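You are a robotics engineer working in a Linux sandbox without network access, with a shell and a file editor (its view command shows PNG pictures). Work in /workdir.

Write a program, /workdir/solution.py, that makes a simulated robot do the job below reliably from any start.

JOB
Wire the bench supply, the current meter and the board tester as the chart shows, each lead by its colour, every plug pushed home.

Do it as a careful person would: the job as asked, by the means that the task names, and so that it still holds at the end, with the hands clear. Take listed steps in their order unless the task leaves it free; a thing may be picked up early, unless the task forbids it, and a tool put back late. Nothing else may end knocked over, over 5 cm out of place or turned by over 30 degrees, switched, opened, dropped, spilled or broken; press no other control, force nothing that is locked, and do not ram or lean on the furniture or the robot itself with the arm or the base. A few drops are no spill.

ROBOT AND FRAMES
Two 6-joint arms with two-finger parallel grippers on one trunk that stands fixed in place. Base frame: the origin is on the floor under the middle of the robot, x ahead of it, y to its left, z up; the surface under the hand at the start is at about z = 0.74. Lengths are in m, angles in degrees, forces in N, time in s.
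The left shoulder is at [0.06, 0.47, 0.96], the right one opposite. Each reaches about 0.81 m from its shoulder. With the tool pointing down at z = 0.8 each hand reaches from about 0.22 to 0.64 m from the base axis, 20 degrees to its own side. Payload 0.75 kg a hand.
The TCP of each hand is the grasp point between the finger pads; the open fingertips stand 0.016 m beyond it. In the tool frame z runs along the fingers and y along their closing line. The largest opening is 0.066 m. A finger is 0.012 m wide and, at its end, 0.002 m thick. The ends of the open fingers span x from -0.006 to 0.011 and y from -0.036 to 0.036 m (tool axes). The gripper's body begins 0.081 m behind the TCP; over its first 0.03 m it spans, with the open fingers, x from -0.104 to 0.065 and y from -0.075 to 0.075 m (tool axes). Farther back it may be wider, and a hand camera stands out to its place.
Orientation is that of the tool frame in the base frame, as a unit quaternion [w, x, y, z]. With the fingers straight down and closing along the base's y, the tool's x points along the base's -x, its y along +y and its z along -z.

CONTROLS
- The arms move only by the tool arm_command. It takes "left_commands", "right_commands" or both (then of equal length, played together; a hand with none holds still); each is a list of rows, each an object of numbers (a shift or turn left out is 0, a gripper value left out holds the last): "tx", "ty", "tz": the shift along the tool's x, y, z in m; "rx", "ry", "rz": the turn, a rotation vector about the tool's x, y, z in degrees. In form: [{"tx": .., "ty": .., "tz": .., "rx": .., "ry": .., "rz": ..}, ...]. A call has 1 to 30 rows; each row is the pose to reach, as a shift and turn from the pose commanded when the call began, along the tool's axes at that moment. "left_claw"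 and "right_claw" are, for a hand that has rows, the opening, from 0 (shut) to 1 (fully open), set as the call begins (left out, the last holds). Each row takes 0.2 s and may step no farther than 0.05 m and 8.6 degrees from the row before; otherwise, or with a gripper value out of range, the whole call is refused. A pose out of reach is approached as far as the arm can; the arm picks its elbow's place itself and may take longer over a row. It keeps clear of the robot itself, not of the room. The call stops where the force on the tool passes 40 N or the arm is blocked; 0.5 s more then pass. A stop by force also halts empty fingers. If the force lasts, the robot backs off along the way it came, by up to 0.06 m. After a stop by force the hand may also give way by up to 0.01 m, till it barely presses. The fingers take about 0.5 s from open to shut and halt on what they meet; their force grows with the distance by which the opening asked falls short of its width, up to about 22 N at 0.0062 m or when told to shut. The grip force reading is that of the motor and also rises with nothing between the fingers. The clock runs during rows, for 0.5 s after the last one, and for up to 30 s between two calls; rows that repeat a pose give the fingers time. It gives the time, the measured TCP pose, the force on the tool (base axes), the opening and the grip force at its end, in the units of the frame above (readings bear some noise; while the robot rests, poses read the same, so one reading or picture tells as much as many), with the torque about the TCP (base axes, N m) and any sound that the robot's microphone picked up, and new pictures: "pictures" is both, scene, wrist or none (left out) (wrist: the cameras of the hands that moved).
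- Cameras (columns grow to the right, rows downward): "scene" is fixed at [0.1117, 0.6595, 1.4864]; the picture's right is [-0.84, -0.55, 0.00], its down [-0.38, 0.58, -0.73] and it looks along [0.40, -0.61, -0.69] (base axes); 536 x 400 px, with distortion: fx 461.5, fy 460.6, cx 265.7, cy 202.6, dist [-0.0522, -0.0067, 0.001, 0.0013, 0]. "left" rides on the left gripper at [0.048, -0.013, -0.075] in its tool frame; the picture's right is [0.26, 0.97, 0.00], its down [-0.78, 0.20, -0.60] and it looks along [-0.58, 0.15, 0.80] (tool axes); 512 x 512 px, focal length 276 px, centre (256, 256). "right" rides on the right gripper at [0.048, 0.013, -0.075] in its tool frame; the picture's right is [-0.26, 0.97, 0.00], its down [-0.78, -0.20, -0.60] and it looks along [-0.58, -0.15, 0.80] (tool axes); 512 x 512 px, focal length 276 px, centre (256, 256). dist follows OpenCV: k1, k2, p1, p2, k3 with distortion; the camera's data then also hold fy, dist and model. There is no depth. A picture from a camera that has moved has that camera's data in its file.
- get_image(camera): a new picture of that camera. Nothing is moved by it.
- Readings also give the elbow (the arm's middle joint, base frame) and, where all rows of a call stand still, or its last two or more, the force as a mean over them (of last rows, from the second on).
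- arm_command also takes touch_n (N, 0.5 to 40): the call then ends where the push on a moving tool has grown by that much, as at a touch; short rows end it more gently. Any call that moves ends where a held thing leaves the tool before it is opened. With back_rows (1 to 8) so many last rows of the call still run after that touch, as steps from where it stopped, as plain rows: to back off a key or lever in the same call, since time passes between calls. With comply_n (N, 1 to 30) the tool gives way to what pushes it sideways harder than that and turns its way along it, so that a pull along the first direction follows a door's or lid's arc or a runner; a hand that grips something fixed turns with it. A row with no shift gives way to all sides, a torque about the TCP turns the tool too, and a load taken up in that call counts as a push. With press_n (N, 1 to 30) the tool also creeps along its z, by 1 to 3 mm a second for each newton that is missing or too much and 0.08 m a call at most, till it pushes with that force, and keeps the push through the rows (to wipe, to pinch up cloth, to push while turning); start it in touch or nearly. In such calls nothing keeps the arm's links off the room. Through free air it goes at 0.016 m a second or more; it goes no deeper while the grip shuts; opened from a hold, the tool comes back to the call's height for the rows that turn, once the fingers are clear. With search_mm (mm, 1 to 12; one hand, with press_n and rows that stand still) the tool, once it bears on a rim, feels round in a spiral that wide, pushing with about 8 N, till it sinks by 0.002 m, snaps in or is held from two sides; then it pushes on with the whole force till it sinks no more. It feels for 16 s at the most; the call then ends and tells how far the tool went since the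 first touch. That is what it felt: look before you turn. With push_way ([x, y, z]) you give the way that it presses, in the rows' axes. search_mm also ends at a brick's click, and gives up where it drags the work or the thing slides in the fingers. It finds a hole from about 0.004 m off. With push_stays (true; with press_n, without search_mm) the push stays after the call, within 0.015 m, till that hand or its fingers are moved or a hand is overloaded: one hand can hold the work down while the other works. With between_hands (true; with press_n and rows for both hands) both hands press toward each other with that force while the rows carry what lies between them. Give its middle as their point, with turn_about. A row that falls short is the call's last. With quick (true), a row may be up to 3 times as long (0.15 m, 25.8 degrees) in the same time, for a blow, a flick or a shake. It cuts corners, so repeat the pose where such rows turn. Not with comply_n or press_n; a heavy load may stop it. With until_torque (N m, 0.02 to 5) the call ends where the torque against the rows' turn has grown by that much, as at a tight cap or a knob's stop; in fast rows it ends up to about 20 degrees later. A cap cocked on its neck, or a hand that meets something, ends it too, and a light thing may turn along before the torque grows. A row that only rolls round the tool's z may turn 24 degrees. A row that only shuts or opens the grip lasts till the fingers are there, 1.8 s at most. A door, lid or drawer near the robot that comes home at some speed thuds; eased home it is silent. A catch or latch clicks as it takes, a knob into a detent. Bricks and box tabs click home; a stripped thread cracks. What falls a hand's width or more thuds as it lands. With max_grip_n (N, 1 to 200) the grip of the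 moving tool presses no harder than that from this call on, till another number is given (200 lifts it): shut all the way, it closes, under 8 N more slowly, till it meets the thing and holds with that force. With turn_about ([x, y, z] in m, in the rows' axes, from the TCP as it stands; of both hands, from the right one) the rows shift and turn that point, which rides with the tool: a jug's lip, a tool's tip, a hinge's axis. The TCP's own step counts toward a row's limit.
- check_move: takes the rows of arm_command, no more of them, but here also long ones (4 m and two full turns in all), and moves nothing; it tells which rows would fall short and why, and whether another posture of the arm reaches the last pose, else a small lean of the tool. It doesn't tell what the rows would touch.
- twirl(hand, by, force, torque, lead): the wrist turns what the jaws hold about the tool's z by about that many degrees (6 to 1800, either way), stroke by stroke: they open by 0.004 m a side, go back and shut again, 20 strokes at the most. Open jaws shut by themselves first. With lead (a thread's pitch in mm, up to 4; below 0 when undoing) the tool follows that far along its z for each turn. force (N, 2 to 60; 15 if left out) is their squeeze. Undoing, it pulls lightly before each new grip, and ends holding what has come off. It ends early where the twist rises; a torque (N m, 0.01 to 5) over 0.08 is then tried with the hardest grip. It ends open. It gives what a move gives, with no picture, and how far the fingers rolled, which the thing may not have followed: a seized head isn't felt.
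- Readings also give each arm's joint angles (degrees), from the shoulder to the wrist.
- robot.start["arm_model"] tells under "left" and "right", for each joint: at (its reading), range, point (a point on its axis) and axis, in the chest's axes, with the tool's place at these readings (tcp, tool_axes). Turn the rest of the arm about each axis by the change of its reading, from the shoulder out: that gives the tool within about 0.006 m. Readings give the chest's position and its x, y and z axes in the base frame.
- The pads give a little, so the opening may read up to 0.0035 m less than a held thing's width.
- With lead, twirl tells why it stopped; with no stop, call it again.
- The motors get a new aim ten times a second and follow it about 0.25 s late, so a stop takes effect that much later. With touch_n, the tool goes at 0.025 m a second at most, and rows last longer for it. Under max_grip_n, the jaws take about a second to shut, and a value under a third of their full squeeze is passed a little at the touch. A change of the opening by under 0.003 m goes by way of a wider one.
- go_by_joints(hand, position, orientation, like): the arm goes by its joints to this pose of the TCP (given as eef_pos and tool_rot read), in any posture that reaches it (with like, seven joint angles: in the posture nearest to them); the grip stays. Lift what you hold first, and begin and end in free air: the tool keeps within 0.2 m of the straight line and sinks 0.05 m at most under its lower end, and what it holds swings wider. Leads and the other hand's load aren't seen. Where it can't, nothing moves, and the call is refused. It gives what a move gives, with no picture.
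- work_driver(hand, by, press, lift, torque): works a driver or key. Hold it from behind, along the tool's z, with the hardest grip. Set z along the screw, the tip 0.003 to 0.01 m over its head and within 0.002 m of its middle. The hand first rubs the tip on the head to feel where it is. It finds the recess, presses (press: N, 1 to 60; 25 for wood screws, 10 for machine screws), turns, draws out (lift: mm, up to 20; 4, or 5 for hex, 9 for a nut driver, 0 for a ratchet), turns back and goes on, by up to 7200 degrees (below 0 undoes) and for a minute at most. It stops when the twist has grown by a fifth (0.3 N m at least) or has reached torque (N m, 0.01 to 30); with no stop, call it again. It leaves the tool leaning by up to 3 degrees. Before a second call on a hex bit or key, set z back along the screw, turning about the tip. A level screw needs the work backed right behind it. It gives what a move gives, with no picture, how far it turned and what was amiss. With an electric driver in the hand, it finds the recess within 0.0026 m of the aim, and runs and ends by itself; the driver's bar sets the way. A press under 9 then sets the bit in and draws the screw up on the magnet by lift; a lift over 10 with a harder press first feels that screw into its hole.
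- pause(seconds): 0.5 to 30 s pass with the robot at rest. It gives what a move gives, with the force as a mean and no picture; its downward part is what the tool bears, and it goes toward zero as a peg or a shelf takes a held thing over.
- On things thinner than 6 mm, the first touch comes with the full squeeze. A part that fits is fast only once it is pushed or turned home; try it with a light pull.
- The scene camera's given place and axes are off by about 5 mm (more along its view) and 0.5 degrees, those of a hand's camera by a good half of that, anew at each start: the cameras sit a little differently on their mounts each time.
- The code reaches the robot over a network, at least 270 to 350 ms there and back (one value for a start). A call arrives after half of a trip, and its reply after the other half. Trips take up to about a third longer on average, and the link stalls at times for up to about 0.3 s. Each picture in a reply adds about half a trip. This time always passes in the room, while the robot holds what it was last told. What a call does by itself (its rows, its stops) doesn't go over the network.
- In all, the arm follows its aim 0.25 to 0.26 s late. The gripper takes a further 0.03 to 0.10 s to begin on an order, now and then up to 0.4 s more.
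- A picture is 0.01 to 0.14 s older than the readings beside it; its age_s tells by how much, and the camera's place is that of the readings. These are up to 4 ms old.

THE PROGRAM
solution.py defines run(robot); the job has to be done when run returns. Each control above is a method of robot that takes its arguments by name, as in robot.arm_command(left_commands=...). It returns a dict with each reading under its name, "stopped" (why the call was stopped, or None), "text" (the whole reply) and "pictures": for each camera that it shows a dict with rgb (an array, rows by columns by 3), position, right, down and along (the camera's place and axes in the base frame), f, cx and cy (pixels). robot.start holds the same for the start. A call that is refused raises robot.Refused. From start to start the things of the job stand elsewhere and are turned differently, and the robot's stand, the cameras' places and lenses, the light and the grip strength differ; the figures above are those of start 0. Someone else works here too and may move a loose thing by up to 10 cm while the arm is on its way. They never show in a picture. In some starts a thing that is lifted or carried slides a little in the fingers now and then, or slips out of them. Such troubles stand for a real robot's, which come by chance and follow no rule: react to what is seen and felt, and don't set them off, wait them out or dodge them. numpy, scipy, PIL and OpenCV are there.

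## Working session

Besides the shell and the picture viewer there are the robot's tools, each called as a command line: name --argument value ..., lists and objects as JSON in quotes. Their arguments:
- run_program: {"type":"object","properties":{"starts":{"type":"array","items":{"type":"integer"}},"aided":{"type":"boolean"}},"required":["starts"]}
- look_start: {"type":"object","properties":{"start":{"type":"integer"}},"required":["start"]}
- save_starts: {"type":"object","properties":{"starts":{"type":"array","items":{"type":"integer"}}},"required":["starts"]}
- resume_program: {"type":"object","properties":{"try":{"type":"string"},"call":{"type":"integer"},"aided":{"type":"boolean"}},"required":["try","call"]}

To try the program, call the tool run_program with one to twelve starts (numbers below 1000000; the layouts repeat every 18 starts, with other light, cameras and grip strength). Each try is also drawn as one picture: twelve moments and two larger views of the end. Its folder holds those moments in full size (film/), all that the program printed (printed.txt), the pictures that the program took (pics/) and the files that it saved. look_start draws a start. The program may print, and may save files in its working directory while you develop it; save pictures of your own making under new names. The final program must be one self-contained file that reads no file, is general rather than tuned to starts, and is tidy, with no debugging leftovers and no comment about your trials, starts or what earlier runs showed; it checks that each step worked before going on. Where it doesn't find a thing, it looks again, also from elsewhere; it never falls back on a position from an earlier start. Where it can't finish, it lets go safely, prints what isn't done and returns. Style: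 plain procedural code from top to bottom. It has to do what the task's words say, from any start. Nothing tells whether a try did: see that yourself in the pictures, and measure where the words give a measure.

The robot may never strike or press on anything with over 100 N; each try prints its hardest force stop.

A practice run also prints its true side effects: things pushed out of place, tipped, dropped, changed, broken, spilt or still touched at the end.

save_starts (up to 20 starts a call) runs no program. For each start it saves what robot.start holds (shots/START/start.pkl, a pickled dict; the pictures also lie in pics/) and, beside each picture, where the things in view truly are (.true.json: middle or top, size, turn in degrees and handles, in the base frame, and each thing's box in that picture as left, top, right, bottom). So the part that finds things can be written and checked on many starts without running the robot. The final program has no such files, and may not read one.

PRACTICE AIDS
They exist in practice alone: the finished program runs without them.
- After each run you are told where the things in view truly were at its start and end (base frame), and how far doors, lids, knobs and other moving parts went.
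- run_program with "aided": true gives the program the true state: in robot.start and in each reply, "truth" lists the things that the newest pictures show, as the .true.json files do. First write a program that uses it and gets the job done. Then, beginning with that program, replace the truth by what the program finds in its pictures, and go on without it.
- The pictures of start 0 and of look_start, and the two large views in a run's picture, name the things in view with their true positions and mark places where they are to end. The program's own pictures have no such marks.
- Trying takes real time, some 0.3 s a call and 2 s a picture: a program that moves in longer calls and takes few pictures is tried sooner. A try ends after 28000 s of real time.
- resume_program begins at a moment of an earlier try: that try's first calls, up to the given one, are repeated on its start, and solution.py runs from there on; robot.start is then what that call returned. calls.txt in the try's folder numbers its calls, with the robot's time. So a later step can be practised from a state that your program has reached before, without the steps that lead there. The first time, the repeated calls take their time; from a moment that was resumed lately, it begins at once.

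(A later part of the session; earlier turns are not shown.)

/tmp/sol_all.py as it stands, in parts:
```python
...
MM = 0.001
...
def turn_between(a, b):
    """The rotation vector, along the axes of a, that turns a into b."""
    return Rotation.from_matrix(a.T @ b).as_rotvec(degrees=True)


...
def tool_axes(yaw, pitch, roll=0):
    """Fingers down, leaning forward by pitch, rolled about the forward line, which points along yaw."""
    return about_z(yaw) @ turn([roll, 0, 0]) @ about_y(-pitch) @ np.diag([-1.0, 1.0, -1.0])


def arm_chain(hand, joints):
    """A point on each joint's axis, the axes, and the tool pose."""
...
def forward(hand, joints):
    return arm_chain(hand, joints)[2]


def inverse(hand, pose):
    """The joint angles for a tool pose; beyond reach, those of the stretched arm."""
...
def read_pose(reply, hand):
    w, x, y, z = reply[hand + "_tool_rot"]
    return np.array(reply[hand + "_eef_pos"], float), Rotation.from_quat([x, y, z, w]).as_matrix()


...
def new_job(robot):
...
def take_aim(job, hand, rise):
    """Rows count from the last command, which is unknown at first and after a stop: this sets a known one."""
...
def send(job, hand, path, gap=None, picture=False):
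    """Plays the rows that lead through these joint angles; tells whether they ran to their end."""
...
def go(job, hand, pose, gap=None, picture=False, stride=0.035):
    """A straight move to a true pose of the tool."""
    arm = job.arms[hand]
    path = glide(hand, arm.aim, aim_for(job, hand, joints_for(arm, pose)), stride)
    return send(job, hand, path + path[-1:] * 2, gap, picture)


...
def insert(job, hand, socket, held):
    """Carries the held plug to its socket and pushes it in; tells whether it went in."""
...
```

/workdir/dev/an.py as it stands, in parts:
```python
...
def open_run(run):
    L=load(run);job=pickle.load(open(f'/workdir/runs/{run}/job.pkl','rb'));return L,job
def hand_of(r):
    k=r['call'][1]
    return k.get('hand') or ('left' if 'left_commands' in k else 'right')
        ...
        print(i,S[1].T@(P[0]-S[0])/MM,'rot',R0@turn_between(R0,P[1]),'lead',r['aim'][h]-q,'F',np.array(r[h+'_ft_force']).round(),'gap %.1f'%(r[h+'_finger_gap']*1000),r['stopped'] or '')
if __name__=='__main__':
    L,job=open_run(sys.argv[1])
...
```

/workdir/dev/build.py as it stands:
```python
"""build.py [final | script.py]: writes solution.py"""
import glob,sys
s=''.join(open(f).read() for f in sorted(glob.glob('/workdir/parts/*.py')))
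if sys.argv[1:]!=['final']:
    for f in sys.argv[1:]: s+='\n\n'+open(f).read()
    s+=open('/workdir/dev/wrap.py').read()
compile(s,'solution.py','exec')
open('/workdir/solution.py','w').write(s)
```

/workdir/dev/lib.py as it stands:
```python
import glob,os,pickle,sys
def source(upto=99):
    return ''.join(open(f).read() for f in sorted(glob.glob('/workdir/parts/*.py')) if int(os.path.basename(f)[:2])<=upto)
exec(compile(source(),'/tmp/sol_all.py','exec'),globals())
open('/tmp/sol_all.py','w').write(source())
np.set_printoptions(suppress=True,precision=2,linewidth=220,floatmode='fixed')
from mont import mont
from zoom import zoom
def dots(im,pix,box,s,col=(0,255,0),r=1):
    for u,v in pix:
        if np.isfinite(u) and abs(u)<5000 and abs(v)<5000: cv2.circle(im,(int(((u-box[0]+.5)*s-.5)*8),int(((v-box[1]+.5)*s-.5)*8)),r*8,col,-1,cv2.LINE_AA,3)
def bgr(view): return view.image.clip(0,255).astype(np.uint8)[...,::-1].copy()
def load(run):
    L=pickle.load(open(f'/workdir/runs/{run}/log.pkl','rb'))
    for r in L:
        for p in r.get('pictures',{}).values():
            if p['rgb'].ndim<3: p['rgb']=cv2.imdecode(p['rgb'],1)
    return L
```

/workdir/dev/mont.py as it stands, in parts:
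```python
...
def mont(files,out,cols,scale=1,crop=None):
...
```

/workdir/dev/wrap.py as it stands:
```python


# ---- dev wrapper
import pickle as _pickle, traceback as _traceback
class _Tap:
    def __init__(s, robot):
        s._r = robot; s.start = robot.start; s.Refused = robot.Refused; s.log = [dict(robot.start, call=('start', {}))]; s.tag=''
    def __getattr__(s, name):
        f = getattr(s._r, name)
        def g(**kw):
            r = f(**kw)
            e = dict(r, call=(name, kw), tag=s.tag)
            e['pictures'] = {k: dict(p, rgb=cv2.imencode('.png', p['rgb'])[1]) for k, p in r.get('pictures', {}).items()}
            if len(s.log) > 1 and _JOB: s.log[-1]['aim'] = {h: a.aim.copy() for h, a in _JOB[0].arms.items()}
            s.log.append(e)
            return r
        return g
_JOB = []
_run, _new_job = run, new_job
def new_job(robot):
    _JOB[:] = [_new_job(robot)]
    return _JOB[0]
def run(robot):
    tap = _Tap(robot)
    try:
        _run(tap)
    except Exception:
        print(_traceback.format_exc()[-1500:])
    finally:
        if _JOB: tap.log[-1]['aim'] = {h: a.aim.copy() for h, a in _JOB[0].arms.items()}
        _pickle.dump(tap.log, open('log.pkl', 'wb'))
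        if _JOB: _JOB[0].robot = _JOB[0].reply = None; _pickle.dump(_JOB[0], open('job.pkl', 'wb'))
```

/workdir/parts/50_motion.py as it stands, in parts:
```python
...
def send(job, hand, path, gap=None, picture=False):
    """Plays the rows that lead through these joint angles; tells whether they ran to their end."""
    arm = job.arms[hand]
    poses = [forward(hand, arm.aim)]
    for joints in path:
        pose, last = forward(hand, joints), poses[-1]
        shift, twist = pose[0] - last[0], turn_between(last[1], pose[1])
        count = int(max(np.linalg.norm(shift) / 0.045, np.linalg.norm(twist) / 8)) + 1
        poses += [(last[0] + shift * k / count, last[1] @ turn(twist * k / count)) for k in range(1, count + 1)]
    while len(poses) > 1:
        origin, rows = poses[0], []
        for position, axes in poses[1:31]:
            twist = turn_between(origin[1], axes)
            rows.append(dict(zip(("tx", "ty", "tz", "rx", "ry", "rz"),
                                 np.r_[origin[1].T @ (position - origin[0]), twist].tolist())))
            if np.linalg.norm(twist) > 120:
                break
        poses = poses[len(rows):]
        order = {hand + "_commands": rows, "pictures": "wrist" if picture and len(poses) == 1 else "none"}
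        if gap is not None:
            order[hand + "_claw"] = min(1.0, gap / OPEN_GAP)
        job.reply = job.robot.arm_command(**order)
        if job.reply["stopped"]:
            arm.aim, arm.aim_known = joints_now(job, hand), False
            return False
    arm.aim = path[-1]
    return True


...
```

```bash
cd /workdir; python3 dev/an.py 014_start0 56 86 105 146 | cut -c1-150
```

```text
('black', 'tester') right [ 45.0  31.0 103.0 -32.0  33.0  69.0]
56 [-44.5  -0.5  11.5] rot [0.0 0.0 0.0] lead [-0.1 -0.3 -0.8  0.0  0.2 -0.1] F [-5.0 -5.0  2.0] gap 11.2 
57 [-42.2   1.1  12.5] rot [-0.1 -0.2 -0.1] lead [ 0.1 -0.4 -0.6 -0.5  0.3  0.5] F [-5.0 -6.0  1.0] gap 11.2 
58 [-40.2   0.2  13.0] rot [-0.4 -0.6 -0.7] lead [-0.1 -0.4 -0.6  0.3 -0.1 -0.7] F [-5.0 -6.0  2.0] gap 11.2 
59 [-39.2  -0.5  12.2] rot [-0.4 -0.2 -0.2] lead [-0.1 -0.3 -0.8  0.1 -0.0 -0.4] F [-5.0 -5.0  3.0] gap 11.2 
60 [-37.7   0.3  12.7] rot [-0.3 -0.3 -0.2] lead [-0.1 -0.3 -0.7  0.1 -0.1 -0.3] F [-6.0 -5.0  2.0] gap 11.2 
61 [-37.0   0.6  12.0] rot [-0.3 -0.2 -0.2] lead [-0.2 -0.4 -0.7  0.1 -0.1 -0.3] F [-6.0 -5.0  2.0] gap 11.2 
62 [-35.9  -0.3  11.8] rot [-0.3 -0.2 -0.2] lead [-0.1 -0.4 -0.7 -0.0 -0.0 -0.1] F [-5.0 -6.0  3.0] gap 11.2 
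63 [-35.4   0.2  12.2] rot [-0.3 -0.2 -0.1] lead [-0.2 -0.4 -0.8 -0.1 -0.0  0.1] F [-4.0 -5.0  2.0] gap 11.2 
64 [-33.9   0.6  12.4] rot [-0.2 -0.3 -0.2] lead [-0.1 -0.5 -0.6 -0.2  0.0  0.3] F [-6.0 -6.0  2.0] gap 11.2 
65 [-32.8   0.7  12.9] rot [-0.2 -0.3 -0.3] lead [-0.2 -0.4 -0.6 -0.3  0.0  0.2] F [-6.0 -5.0  1.0] gap 11.2 
66 [-31.4  -0.4  12.8] rot [-0.2 -0.3 -0.5] lead [-0.1 -0.4 -0.6 -0.2 -0.0 -0.0] F [-5.0 -5.0  2.0] gap 11.2 
67 [-29.6  -0.0  12.4] rot [-0.3 -0.4 -0.4] lead [-0.2 -0.4 -0.6  0.0  0.0 -0.3] F [-5.0 -5.0  3.0] gap 11.2 
68 [-28.7   0.5  12.3] rot [-0.2 -0.4 -0.3] lead [-0.2 -0.3 -0.8  0.2  0.2 -0.6] F [-6.0 -4.0  1.0] gap 11.2 
69 [-28.0   0.4  12.3] rot [-0.3 -0.4  0.0] lead [-0.6 -0.3 -1.0  0.4  0.3 -0.5] F [-6.0 -4.0  2.0] gap 11.2 
70 [-27.1   0.4  12.4] rot [-0.5 -0.3  0.0] lead [-1.1 -0.4 -0.9  0.3  0.1 -0.3] F [-8.0 -5.0  1.0] gap 11.2 
71 [-26.5   0.1  12.5] rot [-0.2 -0.2 -0.1] lead [-1.4 -0.4 -1.1 -0.0  0.3 -0.1] F [-7.0 -1.0  3.0] gap 11.2 
72 [-25.0   0.2  12.5] rot [-0.0 -0.3 -0.3] lead [-1.8 -0.4 -1.1 -0.0  0.4 -0.2] F [-9.0 -3.0  1.0] gap 11.2 
73 [-23.3   0.3  12.6] rot [-0.2 -0.3 -0.3] lead [-1.8 -0.4 -1.0 -0.1  0.3 -0.1] F [-10.0  -3.0   1.0] gap 11.2 
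74 [-21.6   0.2  12.3] rot [-0.1 -0.3 -0.5] lead [-1.8 -0.5 -1.0 -0.1  0.4 -0.3] F [-10.0  -4.0   2.0] gap 11.2 
75 [-21.1   0.5  12.7] rot [-0.2  0.2 -0.4] lead [-1.8 -0.4 -0.8 -1.0 -0.1  0.5] F [-12.0  -5.0   3.0] gap 11.2 
76 [-20.4   0.5  12.4] rot [-0.3  0.2 -0.5] lead [-2.4 -0.6 -0.6 -1.3 -0.4  0.7] F [-13.0  -3.0   3.0] gap 11.2 
77 [-19.7   0.5  12.4] rot [-0.2 -0.1 -0.5] lead [-2.8 -0.6 -0.8 -1.2 -0.4  0.4] F [-12.0  -1.0   4.0] gap 11.2 
78 [-19.4   0.5  12.4] rot [-0.2 -0.1 -0.5] lead [-3.3 -0.6 -0.8 -1.4 -0.5  0.5] F [-13.0  -0.0   4.0] gap 11.2 
79 [-17.5   0.3  12.6] rot [-0.2 -0.5 -0.4] lead [-4.0 -0.8 -0.9 -0.8 -0.3  0.0] F [-12.0   2.0   1.0] gap 11.2 
80 [-17.2   0.3  12.5] rot [-0.2 -0.5 -0.4] lead [-4.0 -0.6 -1.2 -0.4 -0.1 -0.6] F [-14.0   0.0   2.0] gap 11.2 
81 [-15.0   0.1  12.4] rot [-0.1 -0.4 -0.1] lead [-4.4 -0.7 -1.1 -0.9  0.1  0.2] F [-18.0  -2.0   3.0] gap 11.2 
82 [-15.0   0.1  12.4] rot [-0.1 -0.3 -0.1] lead [-4.2 -0.4 -1.5 -0.9  0.3  0.1] F [-20.0  -3.0   3.0] gap 11.2 
83 [-14.9   0.1  12.4] rot [-0.2  0.1 -0.4] lead [-5.0 -0.6 -1.3 -1.5 -0.2  0.5] F [-23.0  -3.0   3.0] gap 11.2 
84 [-14.8   0.1  12.4] rot [-0.2  0.1 -0.4] lead [-5.7 -0.7 -1.3 -1.8 -0.3  0.8] F [-25.0  -4.0   4.0] gap 11.2 
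85 [-14.7   0.1  12.3] rot [-0.0  0.1 -0.8] lead [-6.4 -0.8 -1.4 -2.1 -0.4  0.6] F [-24.0   2.0   5.0] gap 11.3 
86 [-14.9   0.4  12.3] rot [-0.1  0.1 -0.8] lead [-0.1 -1.0 -0.2  0.1 -0.2 -0.2] F [2.0 2.0 1.0] gap 11.2 
('red', 'supply') left [ 53.0  43.0  80.0 -34.0  45.0  78.0]
105 [-43.9   1.0  12.1] rot [0.0 0.0 0.0] lead [-0.1 -0.4 -0.7 -0.3 -0.2  0.0] F [-7.0  9.0  3.0] gap 11.2 
106 [-42.3   0.6  12.2] rot [-0.4  1.6  0.1] lead [-0.0 -0.5 -0.6 -0.3 -0.0  0.2] F [-7.0  9.0  2.0] gap 11.2 
107 [-41.6   1.0  12.4] rot [-0.4  1.4  0.0] lead [-0.0 -0.3 -1.0 -0.2  0.1  0.0] F [-5.0  6.0  1.0] gap 11.2 
108 [-41.4   0.8  12.5] rot [-0.4  1.4  0.0] lead [-0.0 -0.3 -1.1 -0.2  0.1  0.0] F [-6.0  9.0  2.0] gap 11.2 
109 [-41.2   0.6  12.7] rot [-0.4  1.4  0.0] lead [-0.0 -0.4 -1.1 -0.3  0.1  0.2] F [-6.0  8.0  3.0] gap 11.2 
110 [-39.7  -0.9  14.8] rot [-0.6  1.2  0.1] lead [ 0.0 -0.4 -0.8 -0.4  0.0  0.2] F [-7.0  8.0  2.0] gap 11.2 
111 [-38.6  -0.1  14.2] rot [-0.5  1.3  0.1] lead [-0.0 -0.3 -0.8 -0.4 -0.1  0.1] F [-7.0  8.0  3.0] gap 11.2 
112 [-37.6  -0.1  12.5] rot [-0.4  1.3  0.1] lead [-0.0 -0.5 -0.7 -0.3 -0.1 -0.0] F [-6.0  8.0  3.0] gap 11.2 
113 [-37.2  -0.5  13.0] rot [-0.5  1.3  0.0] lead [-0.1 -0.4 -0.8 -0.3 -0.0 -0.1] F [-7.0  8.0  2.0] gap 11.2 
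114 [-36.3  -0.0  12.9] rot [-0.4  1.3  0.1] lead [-0.1 -0.6 -0.6 -0.3 -0.2 -0.1] F [-5.0  7.0  2.0] gap 11.2 
115 [-35.5   0.6  13.1] rot [-0.4  1.3  0.1] lead [-0.1 -0.5 -0.7 -0.2 -0.2 -0.2] F [-5.0  6.0  2.0] gap 11.2 
116 [-35.2  -0.3  13.7] rot [-0.5  1.3  0.0] lead [-0.2 -0.5 -0.7 -0.2 -0.2 -0.2] F [-8.0 10.0  1.0] gap 11.2 
117 [-34.5   0.2  13.7] rot [-0.5  1.3  0.0] lead [-0.1 -0.4 -0.7 -0.2 -0.2 -0.2] F [-7.0  8.0  2.0] gap 11.2 
118 [-34.0   0.5  14.1] rot [-0.5  1.3  0.0] lead [-0.1 -0.3 -0.8 -0.2 -0.1 -0.2] F [-7.0  9.0  3.0] gap 11.2 
119 [-34.0   0.5  13.6] rot [-0.5  1.3  0.0] lead [-0.1 -0.2 -1.1 -0.1 -0.0 -0.3] F [-7.0  8.0  2.0] gap 11.2 
120 [-33.8   0.4  13.6] rot [-0.5  1.3  0.0] lead [-0.1 -0.1 -1.1 -0.1 -0.0 -0.3] F [-6.0  7.0  3.0] gap 11.2 
121 [-33.7   0.1  13.1] rot [-0.5  1.3  0.0] lead [-0.1 -0.2 -1.1 -0.1  0.1 -0.3] F [-6.0  7.0  2.0] gap 11.2 
122 [-33.6  -0.1  13.2] rot [-0.5  1.3  0.0] lead [-0.2 -0.2 -1.1 -0.1  0.1 -0.3] F [-6.0  7.0  2.0] gap 11.2 
123 [-33.5  -0.2  13.2] rot [-0.5  1.3  0.0] lead [-0.2 -0.2 -1.0 -0.0  0.1 -0.4] F [-6.0  7.0  2.0] gap 11.2 
124 [-33.3  -0.3  13.2] rot [-0.6  1.3 -0.0] lead [-0.2 -0.2 -1.1 -0.0  0.3 -0.4] F [-6.0  6.0  2.0] gap 11.2 
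125 [-32.7   0.4  13.2] rot [-0.5  1.1  0.1] lead [-0.2 -0.2 -1.2  0.2  0.3 -0.7] F [-3.0  3.0  1.0] gap 11.2 
126 [-32.9  -0.1  13.3] rot [-0.5  1.4 -0.2] lead [-0.2 -0.1 -1.4  0.0  0.5 -0.3] F [-9.0  9.0  2.0] gap 11.2 
127 [-32.5  -0.6  13.4] rot [-0.5  1.5  0.0] lead [-0.1 -0.3 -0.9 -0.3  0.3  0.0] F [-8.0  9.0  2.0] gap 11.2 
128 [-32.0  -0.2  13.6] rot [-0.4  1.3 -0.2] lead [-0.1 -0.2 -1.0 -0.2  0.4  0.1] F [-6.0  6.0  2.0] gap 11.2 
129 [-31.7   1.0  12.6] rot [-0.3  1.1  0.2] lead [-0.2 -0.2 -1.2  0.2  0.3 -0.4] F [-8.0  9.0  3.0] gap 11.2 
130 [-31.4   0.5  13.2] rot [-0.2  1.4  0.1] lead [-0.2 -0.3 -1.0  0.0  0.1 -0.1] F [-7.0 11.0  3.0] gap 11.2 
131 [-29.0   2.5  13.1] rot [-0.4  1.5  0.4] lead [-0.7 -0.3 -1.0 -0.2  0.1  0.0] F [-8.0  5.0  2.0] gap 11.2 
132 [-27.0   0.1  13.1] rot [-0.5  1.2  0.3] lead [-0.3 -0.4 -0.9 -0.0  0.1 -0.4] F [-7.0 10.0  2.0] gap 11.2 
133 [-25.9  -0.3  13.6] rot [-0.3  1.2  0.0] lead [-0.1 -0.3 -0.9  0.1 -0.1 -0.4] F [-9.0 11.0  3.0] gap 11.2 
134 [-25.0  -0.1  13.6] rot [-0.3  1.4 -0.3] lead [-0.4 -0.2 -1.1 -0.2  0.1  0.2] F [-9.0 10.0  3.0] gap 11.2 
135 [-23.9  -0.3  13.5] rot [-0.6  1.3  0.2] lead [-0.9 -0.3 -1.0 -0.2  0.1 -0.3] F [-10.0   9.0   4.0] gap 11.2 
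136 [-23.4  -0.6  13.4] rot [-0.4  1.3  0.0] lead [-1.3 -0.3 -1.1 -0.2 -0.0 -0.2] F [-12.0  10.0   4.0] gap 11.2 
137 [-21.2  -0.4  13.4] rot [-0.5  1.2 -0.1] lead [-1.9 -0.4 -1.0 -0.1  0.1  0.0] F [-10.0   7.0   2.0] gap 11.2 
138 [-20.2  -0.5  13.5] rot [-0.4  1.3 -0.1] lead [-1.7 -0.4 -1.0 -0.2  0.0 -0.0] F [-12.0   9.0   3.0] gap 11.2 
139 [-19.8  -0.6  13.7] rot [-0.6  1.5  0.2] lead [-2.0 -0.4 -0.9 -0.5 -0.1 -0.0] F [-10.0   6.0   3.0] gap 11.2 
140 [-19.2  -0.6  13.7] rot [-0.6  1.5 -0.0] lead [-2.8 -0.4 -1.0 -0.8  0.0  0.3] F [-13.0   5.0   3.0] gap 11.2 
141 [-18.9  -0.6  13.6] rot [-0.7  1.5  0.1] lead [-3.5 -0.4 -1.1 -0.9  0.0  0.3] F [-14.0   6.0   3.0] gap 11.2 
142 [-18.4  -0.7  13.7] rot [-0.7  1.5  0.1] lead [-4.4 -0.5 -1.0 -1.1  0.0  0.4] F [-12.0  -0.0   1.0] gap 11.2 
143 [-18.0  -0.6  13.5] rot [-0.7  1.4  0.1] lead [-5.2 -0.5 -1.2 -1.1  0.1  0.3] F [-17.0   4.0   2.0] gap 11.2 
144 [-17.7  -0.7  13.5] rot [-0.7  1.4  0.1] lead [-6.0 -0.5 -1.2 -1.2  0.1  0.3] F [-16.0  -1.0   2.0] gap 11.2 
145 [-17.3  -0.7  13.6] rot [-0.7  1.4  0.1] lead [-6.9 -0.6 -1.2 -1.3  0.1  0.4] F [-18.0   0.0   0.0] gap 11.2 
146 [-17.0   0.3  13.5] rot [-0.8  1.4  0.1] lead [0.0 0.0 0.0 0.0 0.0 0.0] F [-0.0  0.0  2.0] gap 11.2 stopped in row 2 (left hand): the arm was bloc
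```

```bash
cd /workdir; python3 dev/an.py 014_start0 464 472 290 324 | cut -c1-135 | sed 's/ gap 1[0-9].[0-9]//'; python3 - <<'E'
import sys; sys.path.insert(0,'dev')
from an import *
L,job=open_run('014_start0')
for i,r in enumerate(L):
    if r.get('stopped'): print(i,r['tag'],r['stopped'])
print(L[146]['text'][:500]); print(L[146]['call'][1]['left_commands'][:2])
E
```

```text
('yellow', 'tester') right [ 50.0  35.0  97.0 -40.0  35.0  80.0]
464 [-45.0   0.8  11.3] rot [0.0 0.0 0.0] lead [-0.1 -0.6 -0.2 -0.5 -0.2  0.4] F [-5.0 -5.0  2.0] 
465 [-41.6   0.6  12.9] rot [-0.0 -0.4  0.5] lead [-0.0 -1.6 -0.3 -0.5 -0.1  0.1] F [ 0.0  2.0 -4.0] 
466 [-37.9   0.7  15.2] rot [ 0.2 -0.5  0.5] lead [ 0.0 -1.2 -0.5 -0.5  0.1  0.3] F [-2.0 -2.0 -2.0] 
467 [-32.7   2.4  19.7] rot [ 0.6 -0.9  0.4] lead [-0.1 -0.5 -0.5 -0.2  0.1  0.0] F [-6.0 -6.0  2.0] 
468 [-32.2   4.5  14.5] rot [ 0.1 -0.4  0.7] lead [-0.8 -0.4 -0.7 -0.0 -0.0 -0.4] F [-9.0 -8.0  3.0] 
469 [-32.1   4.6  14.0] rot [ 0.1 -0.3  0.7] lead [-1.7 -0.5 -0.3 -0.3 -0.2  0.0] F [-10.0  -6.0   3.0] 
470 [-32.1   4.5  14.0] rot [ 0.0 -0.2  0.8] lead [-2.8 -0.7  0.0 -0.8 -0.4  0.8] F [-8.0  1.0  4.0] 
471 [-32.0   4.2  13.7] rot [ 0.3 -0.2  0.4] lead [-3.2 -0.8  0.5 -1.1 -0.5  0.9] F [-7.0  2.0  3.0] 
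472 [-32.2   3.4  13.2] rot [0.3 0.0 0.1] lead [ 0.1 -1.0 -0.3 -0.4 -0.1  0.1] F [-4.0 -2.0 -1.0] 
('white', 'tester') right [ 40.0  27.0 112.0 -47.0  25.0  80.0]
290 [-34.3  -0.2  12.0] rot [0.0 0.0 0.0] lead [ 0.1 -1.4  0.1 -1.6 -0.1  1.8] F [ 1.0  0.0 -4.0] 
291 [-33.6  -0.6  12.8] rot [ 0.3 -0.5 -0.6] lead [ 0.2 -1.5  0.2 -1.4 -0.1  1.0] F [ 4.0  2.0 -3.0] 
292 [-32.6  -0.2  13.6] rot [-0.1 -0.9 -0.0] lead [ 0.0 -1.4  0.1 -0.5 -0.2  0.3] F [ 4.0  4.0 -4.0] 
293 [-32.6  -0.1  13.8] rot [-0.0 -1.0  0.1] lead [-0.1 -1.3 -0.3  0.6 -0.0 -0.8] F [ 3.0  3.0 -2.0] 
294 [-34.8   0.2  12.7] rot [-0.1 -0.1  0.2] lead [-0.2 -1.2 -0.3 -0.7 -0.1  0.5] F [-3.0 -2.0 -2.0] 
295 [-33.5   0.0  13.5] rot [ 0.0 -0.7 -0.1] lead [ 0.0 -1.5  0.2 -0.4 -0.2  0.3] F [ 6.0  5.0 -4.0] 
296 [-33.6   0.0  13.6] rot [-0.0 -0.6 -0.0] lead [-0.2 -1.3 -0.1 -0.3 -0.2  0.0] F [ 3.0  3.0 -3.0] 
297 [-33.5   0.3  13.7] rot [-0.0 -0.6 -0.0] lead [-0.2 -1.3  0.0 -0.3 -0.3  0.0] F [ 3.0  3.0 -1.0] 
298 [-33.5   0.3  13.8] rot [-0.0 -0.6 -0.0] lead [-0.3 -1.2  0.1 -0.3 -0.4 -0.0] F [ 2.0  2.0 -2.0] 
299 [-32.7  -0.1  14.0] rot [ 0.2 -0.7  0.0] lead [-0.1 -1.1 -0.0 -0.1 -0.1 -0.2] F [ 3.0  2.0 -1.0] 
300 [-33.1  -0.6  13.8] rot [-0.1 -0.6 -0.0] lead [-0.3 -1.0 -0.2  0.1 -0.3 -0.4] F [-4.0 -4.0 -1.0] 
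301 [-32.9  -0.5  14.0] rot [-0.0 -0.6 -0.0] lead [-0.2 -0.9 -0.1 -0.0 -0.3 -0.3] F [-5.0 -3.0  0.0] 
302 [-32.7  -0.4  14.2] rot [-0.0 -0.6 -0.0] lead [-0.2 -0.8 -0.2 -0.1 -0.4 -0.2] F [-2.0 -2.0  1.0] 
303 [-32.9  -0.6  13.5] rot [-0.0 -0.1  0.5] lead [ 0.0 -0.7 -0.2 -1.4 -0.2  1.6] F [-3.0 -1.0  1.0] 
304 [-32.4  -0.3  14.0] rot [ 0.4 -0.5 -0.1] lead [ 0.2 -0.6 -0.2 -1.5  0.0  1.4] F [-2.0 -2.0  1.0] 
305 [-32.2  -0.3  14.2] rot [ 0.4 -0.5 -0.1] lead [ 0.2 -0.4 -0.3 -1.8  0.2  1.5] F [-4.0 -3.0  2.0] 
306 [-31.5  -0.3  14.3] rot [-0.1 -1.0 -0.2] lead [ 0.1 -0.4 -0.4 -0.6 -0.1  0.3] F [-3.0 -3.0  4.0] 
307 [-31.5  -0.6  13.8] rot [-0.2 -0.9  0.1] lead [-0.0 -0.3 -0.6  0.1 -0.0 -0.3] F [-4.0 -3.0  4.0] 
308 [-32.0   1.3  13.0] rot [ 0.0 -0.4  0.2] lead [-0.1 -0.4 -0.4 -0.8  0.0  0.6] F [-5.0 -4.0  3.0] 
309 [-31.5   1.3  13.2] rot [-0.1 -0.5  0.3] lead [-0.1 -0.5 -0.1 -1.1 -0.1  1.2] F [-2.0 -1.0  3.0] 
310 [-31.0   0.7  13.1] rot [ 0.0 -0.6 -0.1] lead [-0.2 -0.6 -0.0 -0.9 -0.2  0.7] F [-3.0 -3.0  2.0] 
311 [-30.4   0.2  13.2] rot [ 0.0 -0.6 -0.1] lead [-0.2 -0.6  0.0 -0.8 -0.2  0.5] F [-1.0 -0.0  1.0] 
312 [-29.7  -0.8  13.3] rot [ 0.0 -0.6 -0.1] lead [-0.2 -0.6 -0.1 -0.7 -0.2  0.4] F [-3.0 -3.0  2.0] 
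313 [-29.6  -0.8  13.3] rot [ 0.0 -0.6 -0.1] lead [-0.2 -0.5 -0.3 -0.5 -0.2  0.0] F [-4.0 -2.0  2.0] 
314 [-28.6  -1.1  13.5] rot [-0.1 -0.6  0.2] lead [ 0.0 -0.4 -0.3 -0.5 -0.0  0.5] F [-2.0 -2.0  3.0] 
315 [-28.5  -1.1  13.5] rot [-0.2 -0.6  0.2] lead [-0.0 -0.3 -0.5 -0.3 -0.0  0.4] F [-6.0 -3.0  3.0] 
316 [-27.9  -0.1  12.8] rot [ 0.2 -0.5 -0.1] lead [ 0.1 -0.4 -0.4 -0.6  0.2  0.5] F [-5.0 -4.0  2.0] 
317 [-27.6   0.0  12.9] rot [ 0.2 -0.6 -0.1] lead [ 0.1 -0.3 -0.6 -0.3  0.4  0.0] F [-4.0 -4.0  3.0] 
318 [-26.5  -0.7  12.7] rot [-0.4 -0.5 -0.1] lead [ 0.0 -0.6 -0.2 -0.5 -0.2  0.4] F [-5.0 -5.0  2.0] 
319 [-27.0  -0.4  12.4] rot [-0.3 -0.1 -0.2] lead [-0.1 -0.6 -0.1 -1.4 -0.6  1.1] F [-6.0 -4.0  2.0] 
320 [-25.3   0.8  13.4] rot [ 0.1 -0.8 -0.3] lead [-0.1 -0.8  0.2 -0.6 -0.6  0.0] F [0.0 2.0 1.0] 
321 [-25.2   0.8  13.3] rot [ 0.0 -0.8 -0.1] lead [-0.4 -0.7 -0.1  0.2 -0.6 -1.0] F [-1.0  1.0  1.0] 
322 [-24.2   0.3  13.0] rot [ 0.1 -0.5  0.6] lead [-0.8 -0.8 -0.2 -0.5 -0.1  0.4] F [-5.0 -2.0  4.0] 
323 [-23.2  -0.2  13.6] rot [ 0.5 -0.5  0.0] lead [-0.9 -0.6 -0.4 -0.8  0.2  0.4] F [-5.0 -0.0  0.0] 
324 [-23.2  -0.2  13.5] rot [ 0.3 -0.3 -0.0] lead [-0.1 -0.9 -0.1 -0.3 -0.3  0.3] F [-2.0 -2.0  1.0] 
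146 push stopped in row 2 (left hand): the arm was blocked; the commanded pose is now the measured one
168 again stopped in row 2 (left hand): the arm was blocked; the commanded pose is now the measured one
561 push stopped in row 2 (left hand): the arm was blocked; the commanded pose is now the measured one
time_s: 341.4
left_eef_pos: [0.4788, 0.0721, 0.7951]
left_tool_rot: [0.233, -0.024, 0.972, -0.002]
left_ft_force: [-0.2, 0.1, 1.5]
left_wrist_torque: [0.13, -0.09, 0.02]
left_finger_gap: 0.0112
left_gripper_force: 22.1
left_joint angles: [50.6, 46.3, 0.0, 73.9, -29.3, 46.3, 71.3]
left_elbow: [0.2231, 0.2709, 1.1266]
right_eef_pos: [0.279, -0.3798, 0.9803]
right_tool_rot: [0.004, 0.0, 1.0, -0.004]
right_ft_force: [0.3, 0.1, 0.8]
right_wrist_torque: [0.0, 0.01, 0.0]
right_finger_gap: 0.0398
right_
[{'tx': -0.006292722507331457, 'ty': 0.0057595789153105734, 'tz': 0.0024835790954619024, 'rx': -0.3880931488133087, 'ry': -0.13042870769628512, 'rz': -0.6966625772405022}, {'tx': -0.006292722507331457, 'ty': 0.0057595789153105734, 'tz': 0.0024835790954619024, 'rx': -0.3880931488133087, 'ry': -0.13042870769628512, 'rz': -0.6966625772405022}]
```

```bash
cd /workdir; cat dev/plot.py | head -30; cat > dev/t20.py <<'E'
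from an import *
L,job=open_run('014_start0')
D=[]
for i in range(6,len(L)):
    r=L[i];h=hand_of(r)
    if r['stopped'] or r['call'][0]!='arm_command' or 'aim' not in L[i-1]: continue
    q=inverse(h,read_pose(r,h));q0=inverse(h,read_pose(L[i-1],h));pts,ax,P=arm_chain(h,q)
    tau=-(np.cross(ax,P[0]-pts)@np.array(r[h+'_ft_force'])+ax@np.array(r[h+'_wrist_torque']))
    D.append(SimpleNamespace(i=i,h=h,tag=r['tag'],q=q,dq=q-q0,lead=r['aim'][h]-q,tau=tau,daim=r['aim'][h]-L[i-1]['aim'][h],r=np.linalg.norm((pts[3]-pts[0])[:2]),n=len(r['call'][1][h+'_commands'])))
pickle.dump(D,open('/tmp/D.pkl','wb'))
def scat(x,y,c,title,xr,yr):
    im=np.full((300,400,3),255,np.uint8)
    f=lambda a,b:(int((a-xr[0])/(xr[1]-xr[0])*400),int(300-(b-yr[0])/(yr[1]-yr[0])*300))
    cv2.line(im,f(0,yr[0]),f(0,yr[1]),(200,200,200));cv2.line(im,f(xr[0],0),f(xr[1],0),(200,200,200))
    for a,b,k in zip(x,y,c): cv2.circle(im,f(np.clip(a,*xr),np.clip(b,*yr)),2,k,-1)
    cv2.putText(im,f'{title} x{xr} y{yr}',(2,12),0,.42,(0,0,0));cv2.rectangle(im,(0,0),(399,299),(0,0,0));return im
if __name__=='__main__':
  c=[(0,0,255) if d.tag in('push','again') else (255,0,0) for d in D]
  mont([scat([d.lead[j] for d in D],[d.tau[j] for d in D],c,f'tau{j+1} vs lead',xr,yr) for j,(xr,yr) in enumerate((((-8,2),(-7,2)),((-3,1),(-7,7)),((-2,1),(-7,4)),((-2.5,2.5),(-2.5,2.5)),((-1.5,1.5),(-1.5,1.5)),((-2.5,2.5),(-.5,.5))))],'v/a.png',3)
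E
python3 dev/t20.py
```

```text
import cv2,numpy as np
def scatter(sets,w=400,h=300,title=''):
    im=np.full((h,w,3),255,np.uint8)
    X=np.concatenate([s[0] for s in sets]);Y=np.concatenate([s[1] for s in sets])
    x0,x1,y0,y1=X.min(),X.max()+1e-9,Y.min(),Y.max()+1e-9
    f=lambda x,y:(int(10+(x-x0)/(x1-x0)*(w-20)),int(h-15-(y-y0)/(y1-y0)*(h-35)))
    cv2.line(im,f(x0,0),f(x1,0),(200,200,200));cv2.line(im,f(0,y0),f(0,y1),(200,200,200))
    for s,c in zip(sets,[(255,0,0),(0,0,255),(0,160,0),(200,0,200),(0,150,200),(0,0,0)]):
        for x,y in zip(*s): cv2.circle(im,f(x,y),2,c,-1)
    cv2.putText(im,f'{title} x {x0:.2f}..{x1:.2f} y {y0:.2f}..{y1:.2f}',(3,12),0,.42,(0,0,0))
    return im
```

View /workdir/v/a.png

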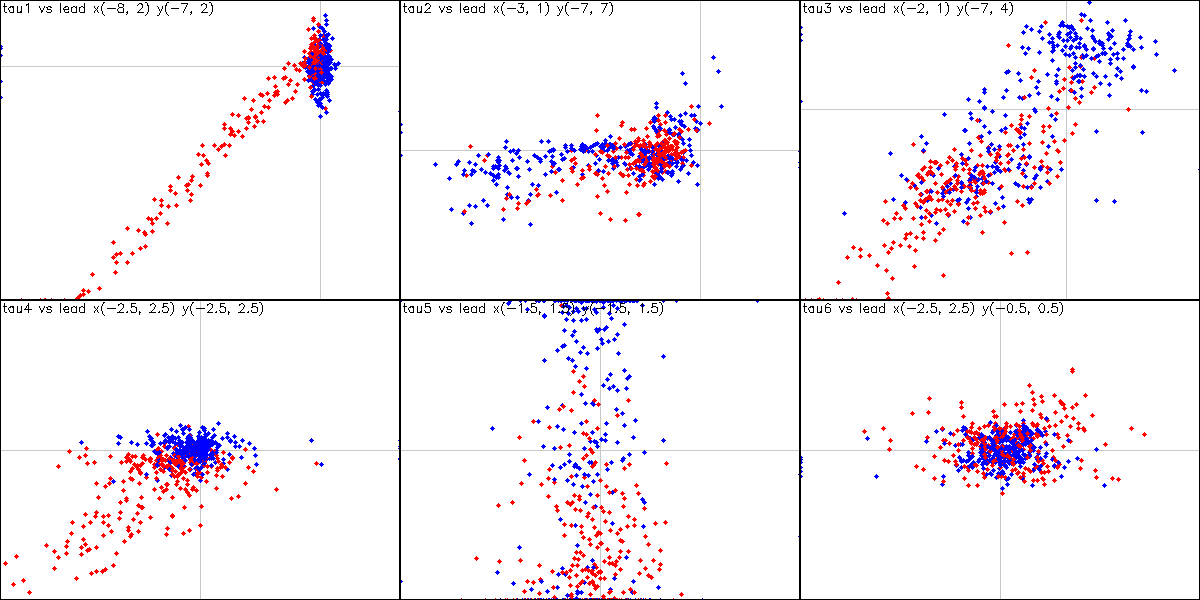

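```bash
cd /workdir; cat > dev/t21.py <<'E'
from an import *
L,job=open_run('014_start0')
a,b=int(sys.argv[1]),int(sys.argv[2])
h=hand_of(L[a]);q0=inverse(h,read_pose(L[a],h))
for i in range(a,b+1):
    r=L[i];q=inverse(h,read_pose(r,h));j=np.array(r[h+'_joint angles'])[[0,1,3,4,5,6]]
    A=forward(h,r['aim'][h]);P=read_pose(r,h)
    print(i,'aim',r['aim'][h]-q0,'q',q-q0,'rd',(j-q)[3:],'t %.1f'%(r['time_s']-L[i-1]['time_s']))
E
python3 dev/t21.py 277 310
```

```text
277 aim [ 0.12 -0.31  0.32 -1.02 -0.30  0.68] q [0.00 0.00 0.00 0.00 0.00 0.00] rd [ 0.10 -0.17 -0.15] t 1.1
278 aim [ -7.74   5.81 -12.85  10.86   0.30 -18.75] q [ -7.71   6.09 -12.26  11.37  -0.03 -19.23] rd [ 0.13  0.06 -0.22] t 2.9
279 aim [ -7.95   5.85 -12.24   9.51  -0.55 -17.84] q [ -7.77   6.24 -12.33  10.40  -0.17 -18.37] rd [ 0.30  0.00 -0.27] t 1.6
280 aim [ -8.14   5.90 -12.38   9.47  -0.73 -18.15] q [ -8.04   6.31 -12.36   9.95  -0.61 -18.23] rd [ 0.16 -0.16 -0.22] t 1.3
281 aim [ -8.31   6.06 -12.82  10.01  -0.57 -18.98] q [ -8.11   6.43 -12.30   9.93  -0.72 -18.58] rd [ 0.38 -0.04 -0.47] t 1.2
282 aim [ -8.21   5.92 -12.87  10.21  -0.37 -19.00] q [ -8.16   6.45 -12.36  10.28  -0.70 -18.96] rd [ 0.23 -0.07 -0.39] t 1.3
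283 aim [ -8.11   5.79 -12.93  10.21  -0.18 -18.83] q [ -8.22   6.46 -12.44  11.01  -0.67 -19.80] rd [-0.11  0.00  0.16] t 1.2
284 aim [ -7.91   5.61 -12.83   9.59  -0.02 -17.90] q [ -8.17   6.45 -12.42  10.31  -0.52 -18.45] rd [ 0.19 -0.04 -0.19] t 1.3
285 aim [ -7.86   5.54 -12.96   9.66   0.05 -18.23] q [ -7.94   6.44 -12.61  10.45   0.10 -18.78] rd [ 0.05  0.03 -0.16] t 1.2
286 aim [ -7.85   5.36 -12.73   9.44  -0.33 -18.00] q [ -7.78   6.47 -12.66  10.18   0.26 -18.55] rd [ 0.32 -0.13 -0.39] t 1.3
287 aim [ -7.95   5.17 -12.48   9.41  -0.82 -17.97] q [ -7.90   6.45 -12.58   9.86  -0.70 -18.35] rd [0.04 0.03 0.01] t 1.2
288 aim [ -8.16   5.16 -12.63   9.90  -0.61 -18.54] q [ -8.11   6.44 -12.66  10.01  -0.60 -18.63] rd [-0.11 -0.17  0.09] t 1.3
289 aim [ -8.31   5.27 -12.92  10.46  -0.45 -19.18] q [ -8.13   6.38 -12.48  10.57  -0.50 -19.50] rd [ 0.24  0.03 -0.35] t 1.3
290 aim [ -8.09   5.06 -12.62  10.02  -0.43 -18.25] q [ -8.14   6.43 -12.68  11.64  -0.35 -20.06] rd [-0.14 -0.12  0.02] t 1.3
291 aim [ -7.93   4.88 -12.32   8.95  -0.50 -17.12] q [ -8.08   6.36 -12.53  10.37  -0.39 -18.13] rd [ 0.34  0.02 -0.41] t 1.3
292 aim [ -7.98   4.92 -12.47   9.05  -0.51 -17.79] q [ -8.00   6.36 -12.58   9.58  -0.32 -18.09] rd [ 0.13 -0.05 -0.16] t 1.2
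293 aim [ -8.16   5.04 -12.72   9.83  -0.56 -18.70] q [ -8.01   6.29 -12.46   9.27  -0.52 -17.88] rd [ 0.34  0.15 -0.27] t 1.2
294 aim [ -8.25   5.12 -12.90  10.69  -0.48 -19.52] q [ -8.04   6.30 -12.56  11.41  -0.36 -19.99] rd [-0.01  0.10  0.05] t 1.3
295 aim [ -7.97   4.83 -12.29   9.45  -0.58 -17.91] q [ -7.97   6.30 -12.50   9.90  -0.38 -18.21] rd [ 0.41  0.11 -0.54] t 1.3
296 aim [ -8.16   4.98 -12.59   9.99  -0.58 -18.70] q [ -8.01   6.27 -12.53  10.27  -0.37 -18.70] rd [ 0.03 -0.00 -0.04] t 1.2
297 aim [ -8.18   5.00 -12.56  10.02  -0.63 -18.74] q [ -7.98   6.29 -12.60  10.34  -0.32 -18.76] rd [-0.04 -0.14  0.02] t 1.2
298 aim [ -8.24   5.03 -12.54  10.04  -0.69 -18.81] q [ -7.98   6.27 -12.60  10.37  -0.31 -18.79] rd [-0.06 -0.16  0.05] t 1.3
299 aim [ -8.29   5.06 -12.50  10.03  -0.77 -18.84] q [ -8.15   6.21 -12.48  10.12  -0.67 -18.64] rd [-0.02  0.10 -0.00] t 1.2
300 aim [ -8.35   5.26 -12.77  10.39  -0.57 -19.29] q [ -8.08   6.27 -12.59  10.34  -0.25 -18.88] rd [ 0.16 -0.12 -0.27] t 1.3
301 aim [ -8.33   5.29 -12.73  10.39  -0.69 -19.24] q [ -8.13   6.24 -12.59  10.43  -0.37 -18.99] rd [ 0.07  0.00 -0.16] t 1.3
302 aim [ -8.33   5.41 -12.82  10.43  -0.72 -19.29] q [ -8.14   6.24 -12.64  10.52  -0.34 -19.09] rd [-0.02 -0.03  0.05] t 1.2
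303 aim [ -8.35   5.54 -12.89  10.43  -0.77 -19.30] q [ -8.38   6.25 -12.71  11.87  -0.56 -20.95] rd [-0.16 -0.11  0.20] t 1.3
304 aim [ -8.14   5.60 -12.80   9.40  -0.67 -17.85] q [ -8.30   6.23 -12.63  10.90  -0.67 -19.26] rd [ 0.10  0.10 -0.08] t 1.2
305 aim [ -8.09   5.79 -12.99   9.22  -0.47 -17.89] q [ -8.32   6.22 -12.67  10.99  -0.65 -19.37] rd [-0.18  0.08  0.12] t 1.3
306 aim [ -8.02   5.96 -13.11   8.95  -0.30 -17.79] q [ -8.08   6.37 -12.75   9.57  -0.24 -18.10] rd [ 0.33 -0.03 -0.45] t 1.2
307 aim [ -8.20   6.14 -13.37   9.84  -0.38 -18.85] q [ -8.17   6.40 -12.73   9.78  -0.36 -18.57] rd [-0.08  0.09  0.02] t 1.2
308 aim [ -8.26   6.21 -13.51  10.46  -0.40 -19.40] q [ -8.15   6.58 -13.07  11.26  -0.41 -19.99] rd [ 0.24  0.14 -0.26] t 1.3
309 aim [ -8.24   6.08 -13.23   9.90  -0.41 -18.71] q [ -8.13   6.61 -13.15  11.03  -0.31 -19.91] rd [ 0.28  0.04 -0.33] t 1.3
310 aim [ -8.37   6.06 -13.16   9.73  -0.45 -18.43] q [ -8.17   6.65 -13.15  10.65  -0.26 -19.15] rd [ 0.45 -0.01 -0.60] t 1.2
```

```bash
cd /workdir; cat > dev/t22.py <<'E'
from t20 import *
for d in D:
    r=L[d.i];d.q=np.array(r[d.h+'_joint angles'])[[0,1,3,4,5,6]];d.lead=r['aim'][d.h]-d.q
    A=forward(d.h,r['aim'][d.h]);B=forward(d.h,L[d.i-1]['aim'][d.h]);d.step=np.linalg.norm(A[0]-B[0])/MM;d.turn=np.linalg.norm(turn_between(A[1],B[1]))
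F=[d for d in D if abs(d.lead[0])<.4 and not d.tag.startswith('pick')]
c=[(0,0,255) if d.step<1 else (0,170,0) if d.step<2.5 else (0,160,255) if d.step<8 else (255,0,0) for d in F]
mont([scat([d.q[4] for d in F],[d.lead[3]*np.sign(d.q[3]) for d in F],c,'lead4*sgn vs j5',(0,120),(-2,2)),
scat([d.lead[5] for d in F],[d.lead[3] for d in F],c,'lead4 vs lead6',(-2,2),(-2,2)),
scat([d.q[4] for d in F],[d.lead[4] for d in F],c,'lead5 vs j5',(0,120),(-1,1)),
scat([d.daim[3] for d in F],[d.dq[3] for d in F],c,'dq4 vs daim4',(-2,2),(-2,2)),
scat([d.daim[4] for d in F],[d.dq[4] for d in F],c,'dq5 vs daim5',(-1,1),(-1,1)),
scat([d.daim[0] for d in F],[d.dq[0] for d in F],c,'dq1 vs daim1',(-.6,.6),(-.6,.6)),
scat([d.dq[1] for d in F],[d.lead[1] for d in F],c,'lead2 vs dq2',(-1.5,1.5),(-2.5,.5)),
scat([d.dq[2] for d in F],[d.lead[2] for d in F],c,'lead3 vs dq3',(-2,2),(-1.5,1)),
scat([np.log10(d.step+.01) for d in F],[d.lead[3]*np.sign(d.q[3]) for d in F],c,'lead4 vs log step',(-1.5,2.5),(-2,2)),
],'v/a.png',3)
E
python3 dev/t22.py
```

```text
(no output)
```

View /workdir/v/a.png

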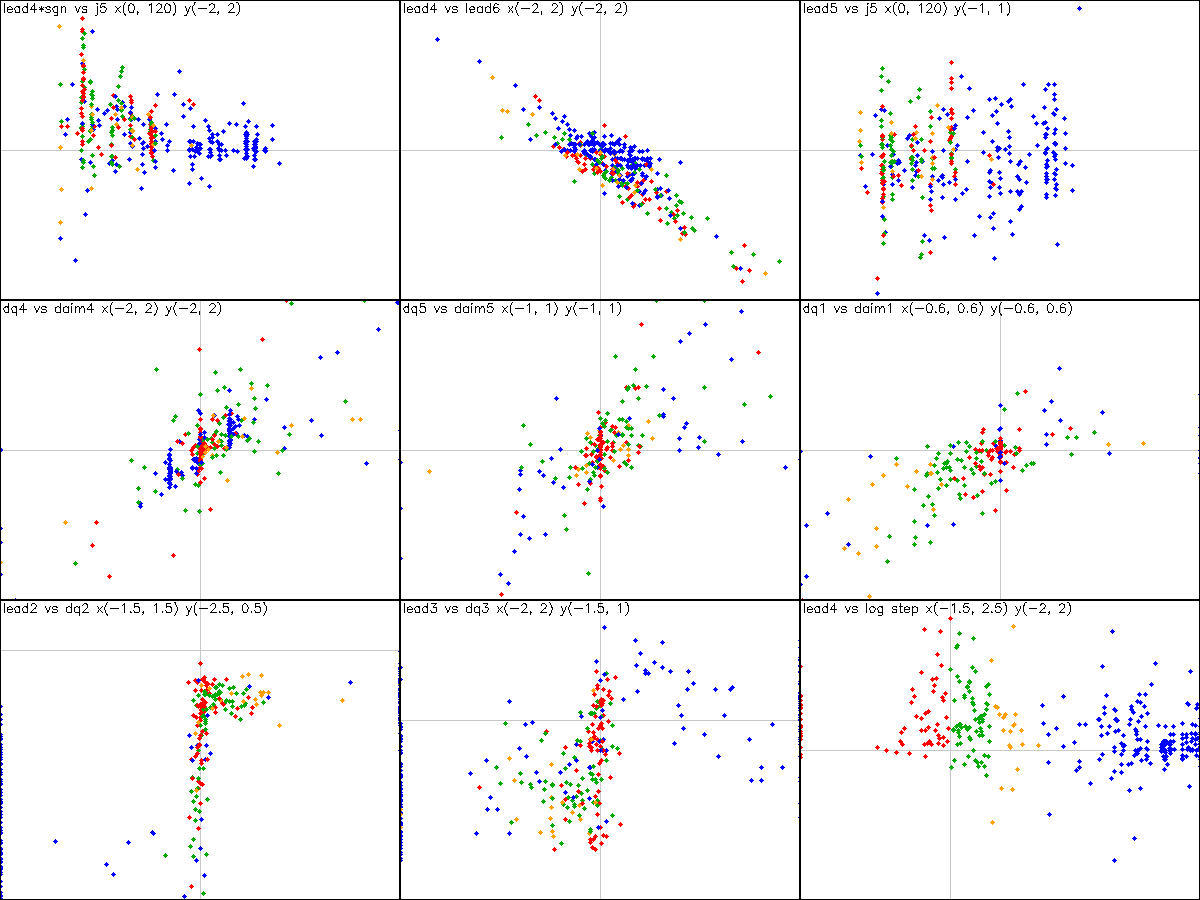

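```bash
cd /workdir; cat > dev/x_ik.py <<'E'
def run(robot):
    job=new_job(robot);h='right';arm=job.arms[h]
    take_aim(job,h,0.0)
    go(job,h,(np.array([.40,-.22,.86]),tool_axes(0,30)))
    for j,st,n in ((5,.1,14),(0,-.04,14),(4,.1,14),(3,.15,14),(2,-.1,14)):
        robot.tag=f'rows{j+1}'
        for k in range(n):
            a=arm.aim.copy();a[j]+=st;send(job,h,[a,a])
    robot.tag='same'
    for k in range(4): send(job,h,[arm.aim]*2)
    for j,st,n in ((3,.15,10),(0,-.04,8),(4,.1,8)):
        robot.tag=f'joints{j+1}'
        for k in range(n):
            a=arm.aim.copy();a[j]+=st;p,R=forward(h,a);x,y,z,w=Rotation.from_matrix(R).as_quat()
            job.reply=robot.go_by_joints(hand=h,position=p.tolist(),orientation=[w,x,y,z],like=np.insert(a,2,0).tolist());arm.aim=a
E
python3 dev/build.py dev/x_ik.py
```

```text
(no output)
```

run_program --starts '[0]'

```text
start 0: the program ran to its end; ended at 126 s after 102 calls; force stops 0; side effects: none; picture: runs/015_start0/film.png
truly, at the start (base frame, m): yellow patch lead middle [0.312, 0.059, 0.742]; yellow patch plug middle [0.327, 0.293, 0.746], turned -4.0 degrees; yellow patch plug middle [0.297, -0.174, 0.746], turned -4.0 degrees; blue patch lead middle [0.269, 0.053, 0.743]; blue patch plug middle [0.289, 0.221, 0.746], turned -7.0 degrees; blue patch plug middle [0.25, -0.115, 0.746], turned -7.0 degrees; white patch lead middle [0.344, -0.078, 0.742]; white patch plug middle [0.344, 0.091, 0.744], turned 0.0 degrees; white patch plug middle [0.344, -0.246, 0.744], turned 0.0 degrees; red patch lead middle [0.398, 0.149, 0.743]; red patch plug middle [0.435, 0.317, 0.746], turned -12.0 degrees; red patch plug middle [0.361, -0.019, 0.746], turned -12.0 degrees; black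 patch lead middle [0.438, -0.079, 0.743]; black patch plug middle [0.456, 0.092, 0.746], turned -6.0 degrees; black patch plug middle [0.42, -0.25, 0.746], turned -6.0 degrees; black spacer middle [0.253, -0.353, 0.757], turned -90.0 degrees
truly, at the end (base frame, m): yellow patch lead middle [0.312, 0.059, 0.742]; yellow patch plug middle [0.327, 0.293, 0.746], turned -4.0 degrees; blue patch lead middle [0.269, 0.053, 0.743]; blue patch plug middle [0.289, 0.221, 0.746], turned -7.0 degrees; white patch lead middle [0.344, -0.078, 0.742]; white patch plug middle [0.344, 0.091, 0.744], turned 0.0 degrees; white patch plug middle [0.344, -0.246, 0.744], turned 0.0 degrees; red patch lead middle [0.398, 0.149, 0.743]; red patch plug middle [0.435, 0.317, 0.746], turned -12.0 degrees; red patch plug middle [0.361, -0.019, 0.746], turned -12.0 degrees; black patch lead middle [0.438, -0.079, 0.743]; black patch plug middle [0.456, 0.092, 0.746], turned -6.0 degrees; black patch plug middle [0.42, -0.25, 0.746], turned -6.0 degrees; yellow tip sponge middle [0.51, -0.342, 0.749], turned -96.0 degrees; blue repair board middle [0.407, -0.395, 0.758], turned -90.0 degrees; wooden parts board middle [0.335, -0.395, 0.75], turned -90.0 degrees
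```

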